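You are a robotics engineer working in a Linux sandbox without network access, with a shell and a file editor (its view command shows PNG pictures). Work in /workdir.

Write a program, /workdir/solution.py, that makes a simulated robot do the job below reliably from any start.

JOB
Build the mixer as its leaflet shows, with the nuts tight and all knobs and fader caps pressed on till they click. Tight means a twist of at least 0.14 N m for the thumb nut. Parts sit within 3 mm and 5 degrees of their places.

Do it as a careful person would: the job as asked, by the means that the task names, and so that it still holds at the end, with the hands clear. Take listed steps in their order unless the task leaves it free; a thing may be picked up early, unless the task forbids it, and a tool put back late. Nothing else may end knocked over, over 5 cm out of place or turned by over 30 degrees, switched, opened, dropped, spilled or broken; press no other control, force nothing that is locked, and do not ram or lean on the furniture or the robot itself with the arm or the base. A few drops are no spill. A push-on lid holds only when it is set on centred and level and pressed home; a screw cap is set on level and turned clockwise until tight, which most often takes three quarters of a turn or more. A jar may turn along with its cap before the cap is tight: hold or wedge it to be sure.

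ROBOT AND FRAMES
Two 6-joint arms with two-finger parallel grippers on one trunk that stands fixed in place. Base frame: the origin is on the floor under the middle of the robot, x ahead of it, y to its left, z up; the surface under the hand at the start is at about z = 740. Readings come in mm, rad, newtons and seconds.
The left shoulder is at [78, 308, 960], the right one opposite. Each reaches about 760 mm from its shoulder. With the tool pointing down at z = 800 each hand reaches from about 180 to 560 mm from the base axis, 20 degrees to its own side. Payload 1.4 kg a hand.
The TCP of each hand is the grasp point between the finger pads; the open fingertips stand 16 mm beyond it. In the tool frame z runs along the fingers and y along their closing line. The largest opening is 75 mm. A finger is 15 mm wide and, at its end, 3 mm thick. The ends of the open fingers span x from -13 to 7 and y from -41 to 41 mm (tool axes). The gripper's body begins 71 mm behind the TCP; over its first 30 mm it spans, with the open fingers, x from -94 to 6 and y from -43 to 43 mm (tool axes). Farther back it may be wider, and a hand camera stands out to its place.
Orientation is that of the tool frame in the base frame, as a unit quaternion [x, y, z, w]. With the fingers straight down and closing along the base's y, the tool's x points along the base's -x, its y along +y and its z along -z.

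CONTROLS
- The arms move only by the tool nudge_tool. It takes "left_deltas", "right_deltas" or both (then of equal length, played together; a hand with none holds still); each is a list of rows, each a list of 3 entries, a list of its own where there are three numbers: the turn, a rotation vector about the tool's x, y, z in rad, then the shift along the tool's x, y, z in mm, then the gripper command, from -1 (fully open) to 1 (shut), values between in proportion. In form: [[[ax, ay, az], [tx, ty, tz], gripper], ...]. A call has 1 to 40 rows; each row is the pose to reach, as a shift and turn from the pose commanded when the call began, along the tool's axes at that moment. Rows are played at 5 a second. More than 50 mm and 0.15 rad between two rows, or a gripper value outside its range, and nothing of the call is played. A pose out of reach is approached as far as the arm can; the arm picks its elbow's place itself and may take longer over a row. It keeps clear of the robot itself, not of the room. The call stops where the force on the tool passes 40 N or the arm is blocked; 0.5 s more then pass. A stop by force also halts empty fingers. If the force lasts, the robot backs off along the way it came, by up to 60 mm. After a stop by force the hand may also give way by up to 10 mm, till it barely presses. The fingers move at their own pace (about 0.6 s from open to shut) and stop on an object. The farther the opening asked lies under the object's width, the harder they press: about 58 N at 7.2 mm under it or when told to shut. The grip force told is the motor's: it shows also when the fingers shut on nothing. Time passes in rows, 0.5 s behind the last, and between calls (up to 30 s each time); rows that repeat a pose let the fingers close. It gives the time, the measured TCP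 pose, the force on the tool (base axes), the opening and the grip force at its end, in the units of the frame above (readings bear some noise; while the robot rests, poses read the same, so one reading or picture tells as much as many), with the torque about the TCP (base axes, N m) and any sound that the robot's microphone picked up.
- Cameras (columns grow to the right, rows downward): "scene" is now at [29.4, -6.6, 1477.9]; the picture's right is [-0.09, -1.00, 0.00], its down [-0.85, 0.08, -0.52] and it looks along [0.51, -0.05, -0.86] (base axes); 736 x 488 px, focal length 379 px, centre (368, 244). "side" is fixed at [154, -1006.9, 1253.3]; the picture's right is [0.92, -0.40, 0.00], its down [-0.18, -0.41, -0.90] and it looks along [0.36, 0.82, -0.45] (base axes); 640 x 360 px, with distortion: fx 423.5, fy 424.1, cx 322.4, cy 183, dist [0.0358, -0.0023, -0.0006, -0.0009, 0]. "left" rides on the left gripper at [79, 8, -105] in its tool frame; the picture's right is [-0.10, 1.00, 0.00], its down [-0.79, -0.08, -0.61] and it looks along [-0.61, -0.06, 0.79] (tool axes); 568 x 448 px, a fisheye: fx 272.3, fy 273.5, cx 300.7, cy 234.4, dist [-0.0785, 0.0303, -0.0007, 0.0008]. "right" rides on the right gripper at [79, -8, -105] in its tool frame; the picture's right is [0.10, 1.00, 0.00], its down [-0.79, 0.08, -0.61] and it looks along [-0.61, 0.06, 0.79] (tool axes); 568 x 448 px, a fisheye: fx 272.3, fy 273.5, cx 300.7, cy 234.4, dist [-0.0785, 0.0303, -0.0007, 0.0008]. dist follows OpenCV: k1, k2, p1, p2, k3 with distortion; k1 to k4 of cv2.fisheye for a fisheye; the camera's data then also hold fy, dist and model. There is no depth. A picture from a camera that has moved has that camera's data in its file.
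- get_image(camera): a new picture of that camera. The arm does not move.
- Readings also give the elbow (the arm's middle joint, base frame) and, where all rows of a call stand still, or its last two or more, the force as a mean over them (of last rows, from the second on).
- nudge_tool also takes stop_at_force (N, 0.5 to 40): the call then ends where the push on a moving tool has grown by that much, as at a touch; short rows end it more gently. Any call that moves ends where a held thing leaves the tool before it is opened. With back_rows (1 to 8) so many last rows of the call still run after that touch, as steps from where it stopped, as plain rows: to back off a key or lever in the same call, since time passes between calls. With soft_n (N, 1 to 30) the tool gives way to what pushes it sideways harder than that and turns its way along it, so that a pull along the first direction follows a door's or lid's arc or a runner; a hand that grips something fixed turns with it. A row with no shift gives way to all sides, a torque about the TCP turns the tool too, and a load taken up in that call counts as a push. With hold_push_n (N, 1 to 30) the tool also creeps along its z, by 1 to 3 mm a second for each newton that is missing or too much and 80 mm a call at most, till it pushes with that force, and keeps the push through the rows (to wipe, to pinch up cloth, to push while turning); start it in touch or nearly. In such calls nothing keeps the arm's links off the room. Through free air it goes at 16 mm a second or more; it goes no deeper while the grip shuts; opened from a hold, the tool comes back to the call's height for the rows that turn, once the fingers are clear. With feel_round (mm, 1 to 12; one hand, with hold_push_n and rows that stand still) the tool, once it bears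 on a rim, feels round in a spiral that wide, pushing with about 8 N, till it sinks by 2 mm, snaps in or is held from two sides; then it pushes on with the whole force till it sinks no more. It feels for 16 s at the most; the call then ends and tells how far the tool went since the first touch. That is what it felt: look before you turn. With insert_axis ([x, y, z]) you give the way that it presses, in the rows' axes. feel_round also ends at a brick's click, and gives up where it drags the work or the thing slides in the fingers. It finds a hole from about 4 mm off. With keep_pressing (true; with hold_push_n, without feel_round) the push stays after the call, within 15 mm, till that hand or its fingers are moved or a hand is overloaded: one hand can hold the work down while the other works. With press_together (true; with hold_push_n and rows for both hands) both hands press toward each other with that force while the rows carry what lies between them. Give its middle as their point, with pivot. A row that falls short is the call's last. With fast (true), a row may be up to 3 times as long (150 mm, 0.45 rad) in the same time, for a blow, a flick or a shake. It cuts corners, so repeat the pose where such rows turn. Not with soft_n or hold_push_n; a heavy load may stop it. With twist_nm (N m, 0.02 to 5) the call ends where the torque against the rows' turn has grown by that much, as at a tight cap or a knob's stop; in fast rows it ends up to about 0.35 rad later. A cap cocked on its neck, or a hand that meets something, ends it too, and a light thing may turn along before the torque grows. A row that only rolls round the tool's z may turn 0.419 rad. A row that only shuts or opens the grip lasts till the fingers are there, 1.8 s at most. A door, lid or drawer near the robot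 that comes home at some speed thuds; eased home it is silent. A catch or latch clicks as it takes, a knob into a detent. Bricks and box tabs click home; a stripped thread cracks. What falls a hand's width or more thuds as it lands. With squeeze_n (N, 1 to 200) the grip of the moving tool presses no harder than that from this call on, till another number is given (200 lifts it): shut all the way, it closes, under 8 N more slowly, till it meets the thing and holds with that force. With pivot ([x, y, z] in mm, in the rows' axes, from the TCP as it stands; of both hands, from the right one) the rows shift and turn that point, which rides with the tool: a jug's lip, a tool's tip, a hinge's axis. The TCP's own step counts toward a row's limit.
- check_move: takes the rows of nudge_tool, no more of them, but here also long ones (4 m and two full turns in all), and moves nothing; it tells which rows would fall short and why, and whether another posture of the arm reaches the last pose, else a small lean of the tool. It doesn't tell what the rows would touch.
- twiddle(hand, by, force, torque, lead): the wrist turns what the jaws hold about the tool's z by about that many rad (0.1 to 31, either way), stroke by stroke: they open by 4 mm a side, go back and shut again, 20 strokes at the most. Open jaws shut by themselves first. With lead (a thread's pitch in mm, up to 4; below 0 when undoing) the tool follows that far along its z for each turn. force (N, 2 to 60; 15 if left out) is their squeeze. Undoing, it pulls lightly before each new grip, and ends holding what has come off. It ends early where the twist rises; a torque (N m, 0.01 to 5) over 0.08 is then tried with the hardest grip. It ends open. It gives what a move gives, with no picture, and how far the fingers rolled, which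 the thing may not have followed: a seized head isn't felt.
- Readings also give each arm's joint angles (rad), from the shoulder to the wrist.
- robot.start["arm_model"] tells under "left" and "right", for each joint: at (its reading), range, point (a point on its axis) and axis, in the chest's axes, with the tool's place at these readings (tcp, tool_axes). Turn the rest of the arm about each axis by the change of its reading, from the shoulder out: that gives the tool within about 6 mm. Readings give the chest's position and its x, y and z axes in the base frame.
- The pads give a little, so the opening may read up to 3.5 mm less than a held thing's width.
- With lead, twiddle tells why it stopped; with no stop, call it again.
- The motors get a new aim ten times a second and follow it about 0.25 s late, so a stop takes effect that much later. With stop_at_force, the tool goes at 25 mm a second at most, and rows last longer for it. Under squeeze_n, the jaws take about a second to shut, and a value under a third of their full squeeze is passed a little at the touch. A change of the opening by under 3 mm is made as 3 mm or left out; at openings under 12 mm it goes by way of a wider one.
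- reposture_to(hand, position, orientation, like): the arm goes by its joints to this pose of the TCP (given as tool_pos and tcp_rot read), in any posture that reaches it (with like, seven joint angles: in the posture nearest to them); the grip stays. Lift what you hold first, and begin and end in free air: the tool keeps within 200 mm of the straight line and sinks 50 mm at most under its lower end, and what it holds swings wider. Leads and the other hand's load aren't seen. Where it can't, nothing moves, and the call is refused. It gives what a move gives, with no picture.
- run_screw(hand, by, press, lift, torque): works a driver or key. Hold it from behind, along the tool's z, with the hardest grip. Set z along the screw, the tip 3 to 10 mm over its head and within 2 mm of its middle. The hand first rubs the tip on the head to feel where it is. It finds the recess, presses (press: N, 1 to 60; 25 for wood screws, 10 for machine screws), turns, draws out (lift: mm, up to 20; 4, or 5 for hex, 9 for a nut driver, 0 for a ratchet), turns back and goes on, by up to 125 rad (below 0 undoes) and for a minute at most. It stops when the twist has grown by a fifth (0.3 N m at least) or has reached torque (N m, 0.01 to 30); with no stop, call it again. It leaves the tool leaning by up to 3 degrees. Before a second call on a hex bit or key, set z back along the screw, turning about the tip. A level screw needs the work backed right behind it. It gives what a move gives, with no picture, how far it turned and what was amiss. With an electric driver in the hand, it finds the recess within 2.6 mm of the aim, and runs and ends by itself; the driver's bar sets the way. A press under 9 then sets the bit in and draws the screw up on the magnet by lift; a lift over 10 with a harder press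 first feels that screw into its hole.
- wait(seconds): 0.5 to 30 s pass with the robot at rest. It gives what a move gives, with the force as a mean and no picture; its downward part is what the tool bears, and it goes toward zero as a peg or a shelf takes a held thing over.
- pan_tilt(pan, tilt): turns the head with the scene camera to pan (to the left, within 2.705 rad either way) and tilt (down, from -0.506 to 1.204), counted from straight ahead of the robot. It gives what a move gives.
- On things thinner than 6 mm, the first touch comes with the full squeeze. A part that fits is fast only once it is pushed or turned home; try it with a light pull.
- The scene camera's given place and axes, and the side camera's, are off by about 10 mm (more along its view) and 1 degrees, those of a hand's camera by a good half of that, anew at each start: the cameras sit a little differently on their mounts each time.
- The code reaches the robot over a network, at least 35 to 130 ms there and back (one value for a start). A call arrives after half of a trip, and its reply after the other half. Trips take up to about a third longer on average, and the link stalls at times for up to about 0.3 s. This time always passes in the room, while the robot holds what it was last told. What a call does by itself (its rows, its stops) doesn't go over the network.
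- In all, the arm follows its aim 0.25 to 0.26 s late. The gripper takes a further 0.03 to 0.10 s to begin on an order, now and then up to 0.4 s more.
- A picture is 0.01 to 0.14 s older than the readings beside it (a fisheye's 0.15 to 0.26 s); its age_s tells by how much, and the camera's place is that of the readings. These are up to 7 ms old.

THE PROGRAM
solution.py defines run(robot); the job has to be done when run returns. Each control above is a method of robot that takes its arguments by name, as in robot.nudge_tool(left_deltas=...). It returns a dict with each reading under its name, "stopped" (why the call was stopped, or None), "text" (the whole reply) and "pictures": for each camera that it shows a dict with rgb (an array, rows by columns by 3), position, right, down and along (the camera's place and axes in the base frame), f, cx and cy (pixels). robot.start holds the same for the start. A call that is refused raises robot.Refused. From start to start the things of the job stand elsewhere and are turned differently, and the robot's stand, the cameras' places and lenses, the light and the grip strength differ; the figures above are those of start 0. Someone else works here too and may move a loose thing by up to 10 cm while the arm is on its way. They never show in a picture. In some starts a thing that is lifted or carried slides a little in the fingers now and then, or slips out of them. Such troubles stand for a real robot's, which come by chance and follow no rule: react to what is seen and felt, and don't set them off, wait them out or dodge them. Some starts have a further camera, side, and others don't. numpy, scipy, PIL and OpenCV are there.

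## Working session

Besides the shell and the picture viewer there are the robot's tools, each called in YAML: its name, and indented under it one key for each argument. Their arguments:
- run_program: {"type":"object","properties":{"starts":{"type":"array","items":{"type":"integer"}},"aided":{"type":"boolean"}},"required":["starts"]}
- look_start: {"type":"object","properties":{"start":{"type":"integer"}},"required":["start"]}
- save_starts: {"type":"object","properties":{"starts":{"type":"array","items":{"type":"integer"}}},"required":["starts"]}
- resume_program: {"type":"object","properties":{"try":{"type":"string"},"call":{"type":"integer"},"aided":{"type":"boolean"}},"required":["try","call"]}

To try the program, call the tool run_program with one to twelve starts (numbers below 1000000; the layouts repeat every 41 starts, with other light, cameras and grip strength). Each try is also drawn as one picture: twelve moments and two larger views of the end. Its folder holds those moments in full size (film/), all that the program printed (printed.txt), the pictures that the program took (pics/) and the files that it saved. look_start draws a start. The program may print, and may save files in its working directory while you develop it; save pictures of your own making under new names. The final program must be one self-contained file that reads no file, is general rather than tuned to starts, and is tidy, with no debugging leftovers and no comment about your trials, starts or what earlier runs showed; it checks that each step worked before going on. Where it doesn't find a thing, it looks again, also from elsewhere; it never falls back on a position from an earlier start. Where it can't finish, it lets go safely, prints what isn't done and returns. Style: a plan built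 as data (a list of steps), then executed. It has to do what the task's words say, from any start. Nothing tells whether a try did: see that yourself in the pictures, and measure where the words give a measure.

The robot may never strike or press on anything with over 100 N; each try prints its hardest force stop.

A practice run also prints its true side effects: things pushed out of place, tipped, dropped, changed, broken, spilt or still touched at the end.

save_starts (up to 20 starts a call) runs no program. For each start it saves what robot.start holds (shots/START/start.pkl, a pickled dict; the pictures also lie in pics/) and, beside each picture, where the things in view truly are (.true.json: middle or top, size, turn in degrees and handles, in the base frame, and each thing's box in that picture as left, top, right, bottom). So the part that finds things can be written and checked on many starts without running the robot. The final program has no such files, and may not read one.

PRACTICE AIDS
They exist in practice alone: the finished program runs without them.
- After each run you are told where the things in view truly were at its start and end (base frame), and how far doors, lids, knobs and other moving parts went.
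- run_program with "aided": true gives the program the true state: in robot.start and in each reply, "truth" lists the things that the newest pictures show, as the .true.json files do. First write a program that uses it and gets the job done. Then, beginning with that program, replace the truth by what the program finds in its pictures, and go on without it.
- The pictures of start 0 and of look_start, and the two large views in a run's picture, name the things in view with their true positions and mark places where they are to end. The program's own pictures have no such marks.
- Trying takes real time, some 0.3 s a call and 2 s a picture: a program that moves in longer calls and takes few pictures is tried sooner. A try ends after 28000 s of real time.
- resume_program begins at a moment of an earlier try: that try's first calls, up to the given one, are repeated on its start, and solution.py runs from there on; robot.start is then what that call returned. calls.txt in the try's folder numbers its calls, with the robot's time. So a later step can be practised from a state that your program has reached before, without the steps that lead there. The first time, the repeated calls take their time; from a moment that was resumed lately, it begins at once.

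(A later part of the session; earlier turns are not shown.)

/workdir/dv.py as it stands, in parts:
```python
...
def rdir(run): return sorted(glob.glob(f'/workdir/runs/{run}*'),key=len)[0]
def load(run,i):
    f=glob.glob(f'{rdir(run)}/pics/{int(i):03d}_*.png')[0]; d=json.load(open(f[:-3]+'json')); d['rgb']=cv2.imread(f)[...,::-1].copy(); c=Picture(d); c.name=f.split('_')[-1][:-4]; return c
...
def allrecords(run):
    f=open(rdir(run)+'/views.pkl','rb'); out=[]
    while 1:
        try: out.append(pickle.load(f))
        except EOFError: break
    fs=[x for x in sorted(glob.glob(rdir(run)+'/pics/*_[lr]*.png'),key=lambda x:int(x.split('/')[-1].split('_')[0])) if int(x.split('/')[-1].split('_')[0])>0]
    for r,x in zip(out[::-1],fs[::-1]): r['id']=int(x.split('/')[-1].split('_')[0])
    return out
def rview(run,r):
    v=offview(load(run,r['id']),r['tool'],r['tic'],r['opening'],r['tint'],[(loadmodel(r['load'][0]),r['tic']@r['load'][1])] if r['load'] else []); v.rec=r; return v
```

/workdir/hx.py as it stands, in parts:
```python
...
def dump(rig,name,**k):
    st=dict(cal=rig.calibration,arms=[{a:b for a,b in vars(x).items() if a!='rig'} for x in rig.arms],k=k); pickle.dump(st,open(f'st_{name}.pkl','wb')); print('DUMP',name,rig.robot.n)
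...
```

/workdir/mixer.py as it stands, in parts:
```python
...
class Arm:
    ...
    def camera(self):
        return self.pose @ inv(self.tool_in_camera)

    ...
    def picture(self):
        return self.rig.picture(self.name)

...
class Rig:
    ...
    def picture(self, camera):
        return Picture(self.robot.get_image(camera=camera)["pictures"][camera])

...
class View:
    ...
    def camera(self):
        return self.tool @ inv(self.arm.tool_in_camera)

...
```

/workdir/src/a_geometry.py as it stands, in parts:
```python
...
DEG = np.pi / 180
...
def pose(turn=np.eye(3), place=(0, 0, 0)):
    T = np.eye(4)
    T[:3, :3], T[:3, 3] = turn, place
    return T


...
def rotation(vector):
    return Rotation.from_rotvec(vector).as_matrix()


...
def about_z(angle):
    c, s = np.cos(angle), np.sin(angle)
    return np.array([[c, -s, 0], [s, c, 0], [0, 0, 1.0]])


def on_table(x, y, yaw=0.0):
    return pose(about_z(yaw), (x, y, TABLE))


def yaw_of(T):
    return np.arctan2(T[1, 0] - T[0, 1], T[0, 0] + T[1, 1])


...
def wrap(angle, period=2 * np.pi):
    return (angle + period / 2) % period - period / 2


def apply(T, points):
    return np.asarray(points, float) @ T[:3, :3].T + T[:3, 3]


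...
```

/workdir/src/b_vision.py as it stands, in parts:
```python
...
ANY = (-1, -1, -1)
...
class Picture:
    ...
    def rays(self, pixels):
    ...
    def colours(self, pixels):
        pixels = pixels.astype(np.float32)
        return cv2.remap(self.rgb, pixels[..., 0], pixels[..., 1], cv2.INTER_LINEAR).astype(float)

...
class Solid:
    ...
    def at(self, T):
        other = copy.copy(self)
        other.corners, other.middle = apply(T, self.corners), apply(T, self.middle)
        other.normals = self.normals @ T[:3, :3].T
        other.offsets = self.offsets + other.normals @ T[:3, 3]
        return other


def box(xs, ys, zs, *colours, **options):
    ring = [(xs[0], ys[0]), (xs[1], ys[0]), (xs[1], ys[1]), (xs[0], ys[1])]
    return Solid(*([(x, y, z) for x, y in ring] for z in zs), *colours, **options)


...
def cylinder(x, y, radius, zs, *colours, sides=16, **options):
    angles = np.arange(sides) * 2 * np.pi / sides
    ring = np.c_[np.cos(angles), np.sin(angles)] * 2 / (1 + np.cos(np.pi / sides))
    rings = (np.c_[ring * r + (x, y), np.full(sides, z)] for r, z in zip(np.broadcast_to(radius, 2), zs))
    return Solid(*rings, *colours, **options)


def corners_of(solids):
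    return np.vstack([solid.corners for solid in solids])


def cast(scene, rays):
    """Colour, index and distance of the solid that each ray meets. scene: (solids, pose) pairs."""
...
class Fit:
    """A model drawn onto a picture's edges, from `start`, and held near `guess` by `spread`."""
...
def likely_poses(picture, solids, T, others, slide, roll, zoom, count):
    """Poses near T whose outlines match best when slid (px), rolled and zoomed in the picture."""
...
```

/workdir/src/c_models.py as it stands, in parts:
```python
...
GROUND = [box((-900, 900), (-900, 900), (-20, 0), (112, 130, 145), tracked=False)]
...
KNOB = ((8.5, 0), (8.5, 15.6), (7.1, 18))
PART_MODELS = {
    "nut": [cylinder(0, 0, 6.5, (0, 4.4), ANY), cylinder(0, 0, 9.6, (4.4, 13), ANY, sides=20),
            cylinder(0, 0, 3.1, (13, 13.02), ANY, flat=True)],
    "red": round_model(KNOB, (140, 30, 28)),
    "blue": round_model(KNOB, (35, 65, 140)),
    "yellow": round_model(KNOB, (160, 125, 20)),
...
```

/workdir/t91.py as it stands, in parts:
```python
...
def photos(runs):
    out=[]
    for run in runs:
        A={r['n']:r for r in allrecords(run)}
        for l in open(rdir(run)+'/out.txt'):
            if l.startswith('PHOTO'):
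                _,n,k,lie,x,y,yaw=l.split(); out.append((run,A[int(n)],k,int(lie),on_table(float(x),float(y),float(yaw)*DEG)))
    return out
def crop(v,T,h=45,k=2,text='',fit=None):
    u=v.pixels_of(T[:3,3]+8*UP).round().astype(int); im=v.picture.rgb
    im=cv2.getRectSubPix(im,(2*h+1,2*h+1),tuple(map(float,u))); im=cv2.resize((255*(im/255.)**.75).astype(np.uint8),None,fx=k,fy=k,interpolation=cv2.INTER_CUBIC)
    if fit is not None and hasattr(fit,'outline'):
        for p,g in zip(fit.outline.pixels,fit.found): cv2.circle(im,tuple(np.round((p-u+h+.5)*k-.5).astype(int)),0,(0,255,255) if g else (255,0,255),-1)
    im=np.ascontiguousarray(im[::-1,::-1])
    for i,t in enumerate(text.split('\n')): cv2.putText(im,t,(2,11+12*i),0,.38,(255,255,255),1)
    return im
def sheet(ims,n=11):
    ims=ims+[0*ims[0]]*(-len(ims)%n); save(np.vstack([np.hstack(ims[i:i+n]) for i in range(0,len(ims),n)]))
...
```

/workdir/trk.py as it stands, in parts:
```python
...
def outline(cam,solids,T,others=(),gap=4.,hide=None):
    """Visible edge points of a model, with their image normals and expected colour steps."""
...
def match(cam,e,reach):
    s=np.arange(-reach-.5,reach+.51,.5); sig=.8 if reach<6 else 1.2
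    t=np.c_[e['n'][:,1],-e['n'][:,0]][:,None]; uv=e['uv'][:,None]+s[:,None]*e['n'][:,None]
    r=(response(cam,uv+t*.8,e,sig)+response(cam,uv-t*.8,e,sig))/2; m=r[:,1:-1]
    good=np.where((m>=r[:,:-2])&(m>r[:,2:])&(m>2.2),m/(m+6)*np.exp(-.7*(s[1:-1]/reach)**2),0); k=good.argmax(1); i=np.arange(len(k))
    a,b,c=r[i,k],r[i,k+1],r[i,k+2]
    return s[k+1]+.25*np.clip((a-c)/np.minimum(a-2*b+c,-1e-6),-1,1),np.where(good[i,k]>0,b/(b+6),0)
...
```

View /workdir/v/a.png

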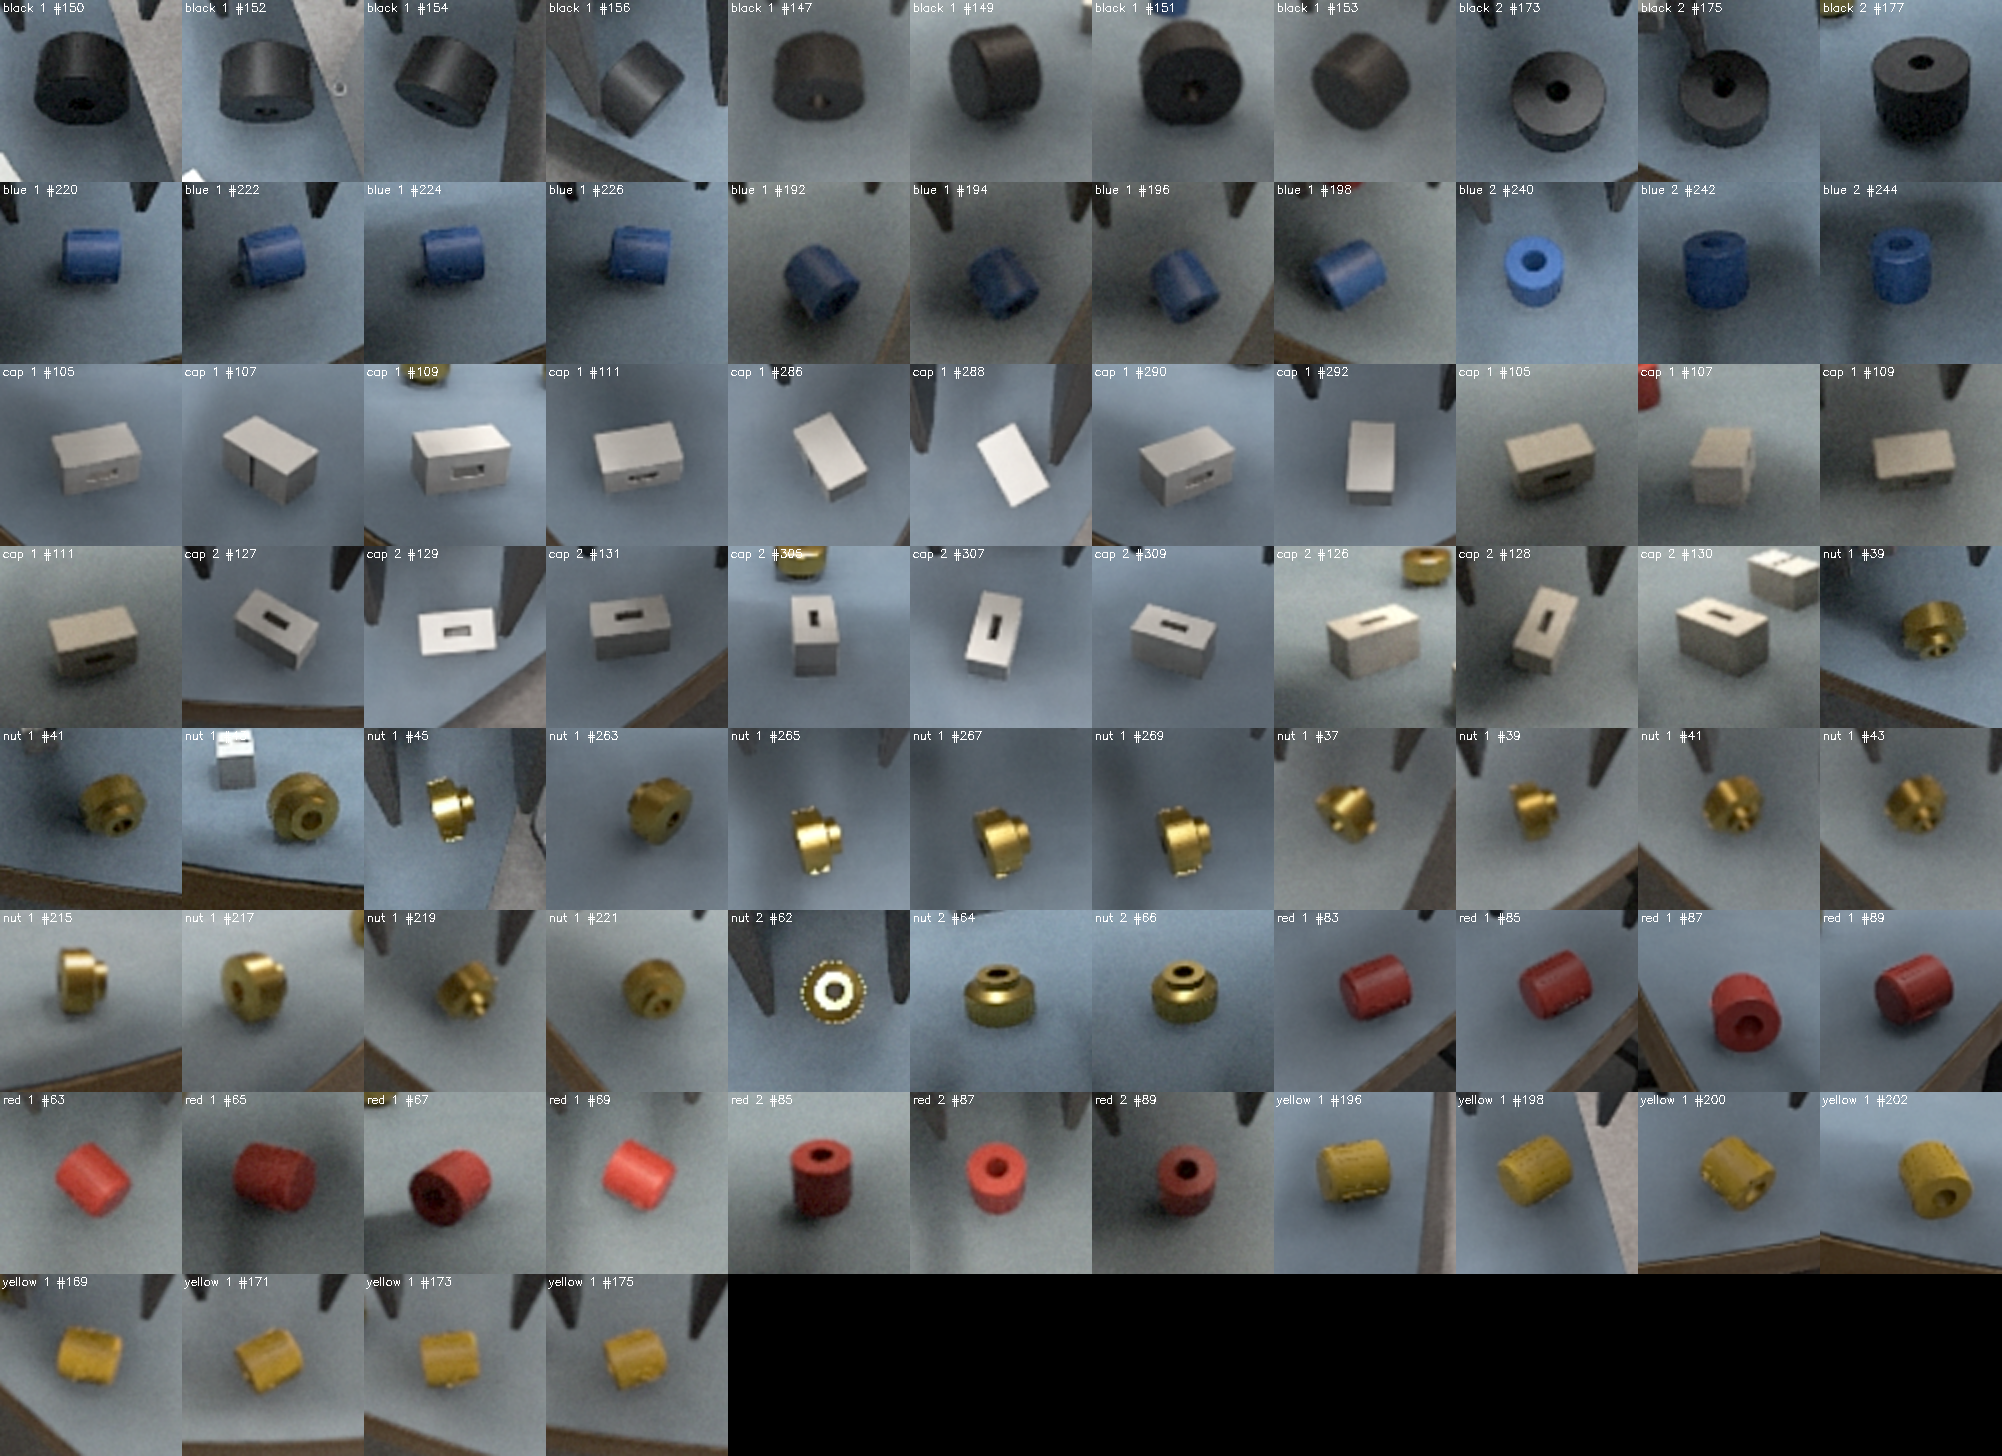

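```bash
cd /workdir; nproc; cat > t92.py <<'E'
from t91 import *
import multiprocessing as mp
def uprights(runs):
    out=[]
    for run in runs:
        A={r['n']:r for r in allrecords(run)}; looks={}
        for l in open(rdir(run)+'/q.txt'):
            w=l.split()
            if w[1]=='find_part': looks[int(w[0])]=w[2]
        for l in open(rdir(run)+'/out.txt'):
            m=re.match(r'\[(\d+)-(\d+)\] pick (\w+)\((-?\d+),(-?\d+)\)',l)
            if m:
                ns=[n for n in looks if int(m[1])<n<=int(m[2])]
                if ns and ns[-1] in A:
                    r=A[ns[-1]]; T=on_table(float(m[4]),float(m[5]))
                    if 'case' in r['things'] and (abs(apply(inv(r['things']['case']),T[:3,3])[:2])<(125,90)).all(): continue
                    if m[3]=='cap': T=on_table(*T[:2,3],np.arctan2(r['tool'][1,1],r['tool'][0,1])-np.pi/2)
                    out.append((run,r,m[3],0,T))
    return out
def hole(r,z,col): return cylinder(0,0,r,(z,z-0.02),col,flat=True)
def knob(prof,col,vivid=True):
    return [cylinder(0,0,*zip(a,b),ANY,ANY,sides=20) for a,b in zip(prof,prof[1:])]+[hole(3.4,0,ANY)]
RICH={'nut':[cylinder(0,0,6.5,(0,4.4),ANY,ANY),cylinder(0,0,9.6,(4.4,13),ANY,ANY,sides=20),cylinder(0,0,3.1,(13,13.02),ANY,flat=True),hole(3.1,0,ANY)],
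 'black':knob(((14,0),(14,15.6),(12.6,18)),0),'cap':[box((-6.6,6.6),(-11.9,11.9),(0,12.4),ANY,ANY),PART_MODELS['cap'][1],box((-1.8,1.8),(-4.5,4.5),(0,-.02),ANY,flat=True)]}
for k in('red','blue','yellow'): RICH[k]=knob(KNOB,0)
def lying(solids,lie):
    T=pose(rotation([0,lie*90*DEG,0])); c=apply(T,corners_of(solids)); T[:3,3]=-(c[:,0].min()+c[:,0].max())/2,0,-c[:,2].min(); return [s.at(T) for s in solids]
def trial(v,kind,T,models=RICH):
    out=[]; C=inv(v.camera)
    for lie in range(3):
        S=lying(models[kind],lie)+GROUND; yaws=range(0,360,30) if lie==1 or kind=='cap' else [0]; fs=[]
        for y in yaws:
            g=C@T@pose(about_z(y*DEG)); sp=(1e-3,1e-3,.5 if len(yaws)>1 else 1e-3,20,20,4)
            fs+=[Fit(v.picture,S,g,sp,[v.fingers],s,reaches=(5,3,2,2),spacing=2.) for s in likely_poses(v.picture,S,g,[v.fingers],28,0,0,1)]
        fs=[f for f in fs if hasattr(f,'found')]
        out.append(max(fs,key=score) if fs else None)
    return out
def score(f): return (f.found.sum()-1.5*(~f.found).sum()) if f else -99
def one(p):
    run,r,k,lie,T=p; v=rview(run,r); T=on_table(*T[:2,3]+(3,-2),1.); fs=trial(v,k,T); s=[score(f) for f in fs]; b=int(np.argmax(s))
    return k,lie,s,wrap(yaw_of(v.camera@fs[1].pose)-yaw_of(p[4]))/DEG,crop(v,T,text='%s %d>%d\n%d %d %d'%(k,lie,b,*s),fit=fs[b])
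if __name__=='__main__':
    import time; t=time.time()
    P=photos(['069_start96','069_start100'])+uprights([x.split('/')[-1] for x in glob.glob('runs/063_*')])
    with mp.Pool(4) as pool: R=pool.map(one,P)
    print(len(P),time.time()-t)
    for k in RICH:
        for lie in range(3):
            rs=[r for r in R if r[0]==k and r[1]==lie]
            if rs: print(k,lie,np.bincount([np.argmax(r[2]) for r in rs],minlength=3),'margins',sorted(int(r[2][lie]-max(np.delete(r[2],lie))) for r in rs)[:6],[int(r[3]) for r in rs] if lie==1 else '')
    sheet([r[4] for r in R if np.argmax(r[2])!=r[1]][:55])
E
OMP_NUM_THREADS=1 OPENBLAS_NUM_THREADS=1 python3 t92.py
```

```text
2
255 40.05136299133301
nut 0 [44  0  0] margins [12, 16, 19, 25, 28, 29] 
nut 1 [ 1 15  0] margins [-1, 10, 13, 15, 22, 22] [0, 1, 1, 2, 0, -2, -1, -1, 0, -2, 3, 0, 0, 0, 3, 2]
nut 2 [1 0 2] margins [-2, 11, 36] 
black 0 [ 0  0 11] margins [-48, -45, -44, -42, -41, -34] 
black 1 [0 8 0] margins [31, 63, 72, 76, 81, 82] [-1, 0, 0, -1, 0, -1, -1, -176]
black 2 [2 0 1] margins [-48, -18, 28] 
cap 0 [34  3  0] margins [-21, -14, -3, 0, 2, 2] 
cap 1 [2 7 3] margins [-24, -23, -18, -9, -1, 1] [0, 0, 0, 0, 179, 0, 0, 0, 176, -2, 175, 176]
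cap 2 [0 3 6] margins [-16, -5, -2, 9, 21, 22] 
red 0 [24  8  3] margins [-34, -34, -24, -19, -15, -10] 
red 1 [0 8 0] margins [48, 55, 58, 59, 59, 61] [-179, -178, 179, -177, 0, 174, 178, 178]
red 2 [1 0 2] margins [-18, 16, 23] 
blue 0 [25  4  6] margins [-19, -18, -17, -16, -12, -12] 
blue 1 [0 8 0] margins [24, 41, 44, 48, 58, 61] [1, 179, -1, 0, 178, 0, 2, 5]
blue 2 [2 0 1] margins [-32, -8, 2] 
yellow 0 [11  0  1] margins [-13, 6, 14, 23, 29, 31] 
yellow 1 [0 8 0] margins [11, 46, 52, 59, 66, 73] [-175, -178, 0, 0, -2, 2, 0, 0]
```

```bash
cd /workdir; cat > t93.py <<'E'
from t92 import *
import copy,os
MARK={k:[hole(3.4,0,ANY)] for k in PART_MODELS}; MARK['nut']=[hole(3.1,0,ANY)]; MARK['cap']=[box((-1.8,1.8),(-4.5,4.5),(0,-.02),ANY,flat=True)]
for m in MARK.values(): m[0].tracked=False
MOD={k:PART_MODELS[k]+MARK[k] for k in PART_MODELS}
def hyps(v,kind,T):
    out=[]; C=inv(v.camera)
    for lie in range(3):
        S=lying(MOD[kind],lie); yaws=range(0,360 if lie==1 else 180,30) if lie==1 or kind=='cap' else [0]
        for y in yaws:
            g=C@T@pose(about_z(y*DEG)); sp=(1e-3,1e-3,.5 if len(yaws)>1 else 1e-3,20,20,6)
            for s in likely_poses(v.picture,S+GROUND,g,[v.fingers],28,0,0,1):
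                f=Fit(v.picture,S+GROUND,g,sp,[v.fingers],s,reaches=(5,3,2,2),spacing=2.)
                if hasattr(f,'found'): out.append((lie,S,f))
    return out
def gather(p):
    run,r,k,lie,T=p; v=rview(run,r); T0=on_table(*T[:2,3]+(3,-2),1.); H=hyps(v,k,T0)
    best=max(H,key=lambda h:h[2].merit)[2]; px=best.outline.pixels; lo,hi=(px.min(0)-5).astype(int),(px.max(0)+6).astype(int)
    P=np.moveaxis(np.mgrid[lo[1]:hi[1]:.5,lo[0]:hi[0]:.5][::-1],0,-1); rays=v.picture.rays(P.reshape(-1,2)); out=[]
    for l,S,f in H:
        if f.quality<.4: continue
        N=[]
        for s in S: s=copy.copy(s); s.colours=s.normals; N.append(s)
        n,idx,_=cast([(N,f.pose)],rays); flat=np.array([len(s.edges)==len(s.corners)//2 for s in S]+[False])
        out.append(dict(lie=l,q=f.quality,m=f.merit,yaw=wrap(yaw_of(v.camera@f.pose)-yaw_of(T))/DEG,n=(n*(idx>=0)[:,None]).reshape(*P.shape[:2],3).astype(np.float16),inside=(idx>=0).reshape(P.shape[:2]),mark=flat[idx].reshape(P.shape[:2])))
    return dict(kind=k,lie=lie,rgb=v.picture.colours(P).astype(np.float32),H=out,crop=crop(v,T0),id=(run,r['n']))
if __name__=='__main__':
    P=photos(['069_start96','069_start100'])+uprights([x.split('/')[-1] for x in glob.glob('runs/063_*')+glob.glob('runs/059_*')+glob.glob('runs/055_*')])
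    with mp.Pool(2) as pool: R=pool.map(gather,P)
    pickle.dump(R,open('/tmp/lie.pkl','wb')); print(len(R))
E
OMP_NUM_THREADS=1 OPENBLAS_NUM_THREADS=1 python3 t93.py
cat > t94.py <<'E'
from t91 import *
R=pickle.load(open('/tmp/lie.pkl','rb'))
def res(r,h,dark=.5,wl=.5,blur=1.8,quad=True,pw=1):
    L=np.log(r['rgb']+10); g=L[...,1]; Y=np.dstack([wl*L.mean(2),L[...,0]-g,L[...,2]-g]); Y=cv2.GaussianBlur(Y,(0,0),1.)
    n=h['n'].astype(np.float32); I=h['inside'].astype(np.float32)[...,None]; u=np.moveaxis(np.indices(g.shape),0,-1)/len(g)
    F=[I,n,1-I,(1-I)*u]+([n*n,n*np.roll(n,1,-1)] if quad else [])
    F=cv2.GaussianBlur(np.dstack(F+[h['mark']]).astype(np.float32),(0,0),blur); F=F.reshape(-1,F.shape[-1]); Y=Y.reshape(-1,3).copy(); Y[:,0]+=wl*dark*F[:,-1]; F=F[:,:-1]
    E=Y-F@np.linalg.solve(F.T@F+np.eye(F.shape[1]),F.T@Y)
    return (norm(E,axis=1)**pw).mean()
def ev(show=False,**k):
    bad=[]; T={}
    for r in R:
        s=np.full(3,9.); y=0
        for h in r['H']:
            e=res(r,h,**k)
            if e<s[h['lie']]:
                s[h['lie']]=e
                if h['lie']==1: y=h['yaw']
        m=np.log(min(np.delete(s,r['lie']))/s[r['lie']]); T.setdefault((r['kind'],r['lie']),[]).append((m,y))
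        if m<0.0: im=r['crop'].copy(); cv2.putText(im,'%s %d>%d %.2f'%(r['kind'],r['lie'],s.argmin(),m),(2,11),0,.4,(255,255,255),1); bad.append(im)
    print(k,'wrong',len(bad),'flipped',sum(abs(y)>90 for (kk,l),v in T.items() if l==1 for m,y in v))
    if show:
        for key in sorted(T): print(key,len(T[key]),np.sort([m for m,y in T[key]])[:7].round(2),[int(y) for m,y in T[key]] if key[1]==1 else '')
        if bad: sheet(bad[:44])
if __name__=='__main__':
    ev(True); ev(quad=False); ev(pw=2); ev(dark=.3); ev(wl=1)
E
OMP_NUM_THREADS=1 python3 t94.py
```

```text
536
{} wrong 63 flipped 8
('black', 0) 27 [-0.11 -0.02  0.    0.    0.01  0.02  0.03] 
('black', 1) 8 [0.2  0.29 0.35 0.38 0.38 0.41 0.54] [-1, -2, 0, -1, 0, -1, 178, 0]
('black', 2) 3 [-0.16 -0.13  0.15] 
('blue', 0) 92 [-0.14 -0.1  -0.06 -0.06  0.03  0.03  0.05] 
('blue', 1) 8 [0.2  0.23 0.36 0.39 0.47 0.55 0.57] [5, 3, 0, 4, -1, -178, -1, -178]
('blue', 2) 3 [0.03 0.04 0.11] 
('cap', 0) 95 [0.08 0.09 0.11 0.15 0.21 0.22 0.26] 
('cap', 1) 12 [-5.52 -5.51 -5.43 -5.39 -5.39 -5.27 -5.17] [0, 0, 0, 0, 0, -179, 0, 0, 177, 0, -3, 176]
('cap', 2) 9 [-5.17 -5.1  -4.88 -4.73 -0.93 -0.9  -0.74] 
('nut', 0) 117 [-0.12 -0.12 -0.09 -0.09 -0.07 -0.07 -0.06] 
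('nut', 1) 16 [0.05 0.09 0.15 0.18 0.22 0.24 0.26] [0, 3, -177, 2, 0, -2, -1, -1, 0, -2, -1, -1, 0, 0, 3, 7]
('nut', 2) 3 [-0.06  0.16  0.18] 
('red', 0) 92 [0.07 0.08 0.09 0.09 0.09 0.1  0.1 ] 
('red', 1) 8 [0.75 0.92 1.   1.01 1.03 1.04 1.06] [-1, -1, -1, 0, -1, -1, -177, 0]
('red', 2) 3 [0.02 0.07 0.08] 
('yellow', 0) 32 [0.08 0.1  0.11 0.11 0.16 0.16 0.16] 
('yellow', 1) 8 [0.63 0.65 0.79 0.82 0.85 0.91 1.02] [1, -1, 2, 0, -2, -3, 0, 0]
{'quad': False} wrong 65 flipped 12
{'pw': 2} wrong 110 flipped 8
{'dark': 0.3} wrong 78 flipped 8
{'wl': 1} wrong 112 flipped 9
```

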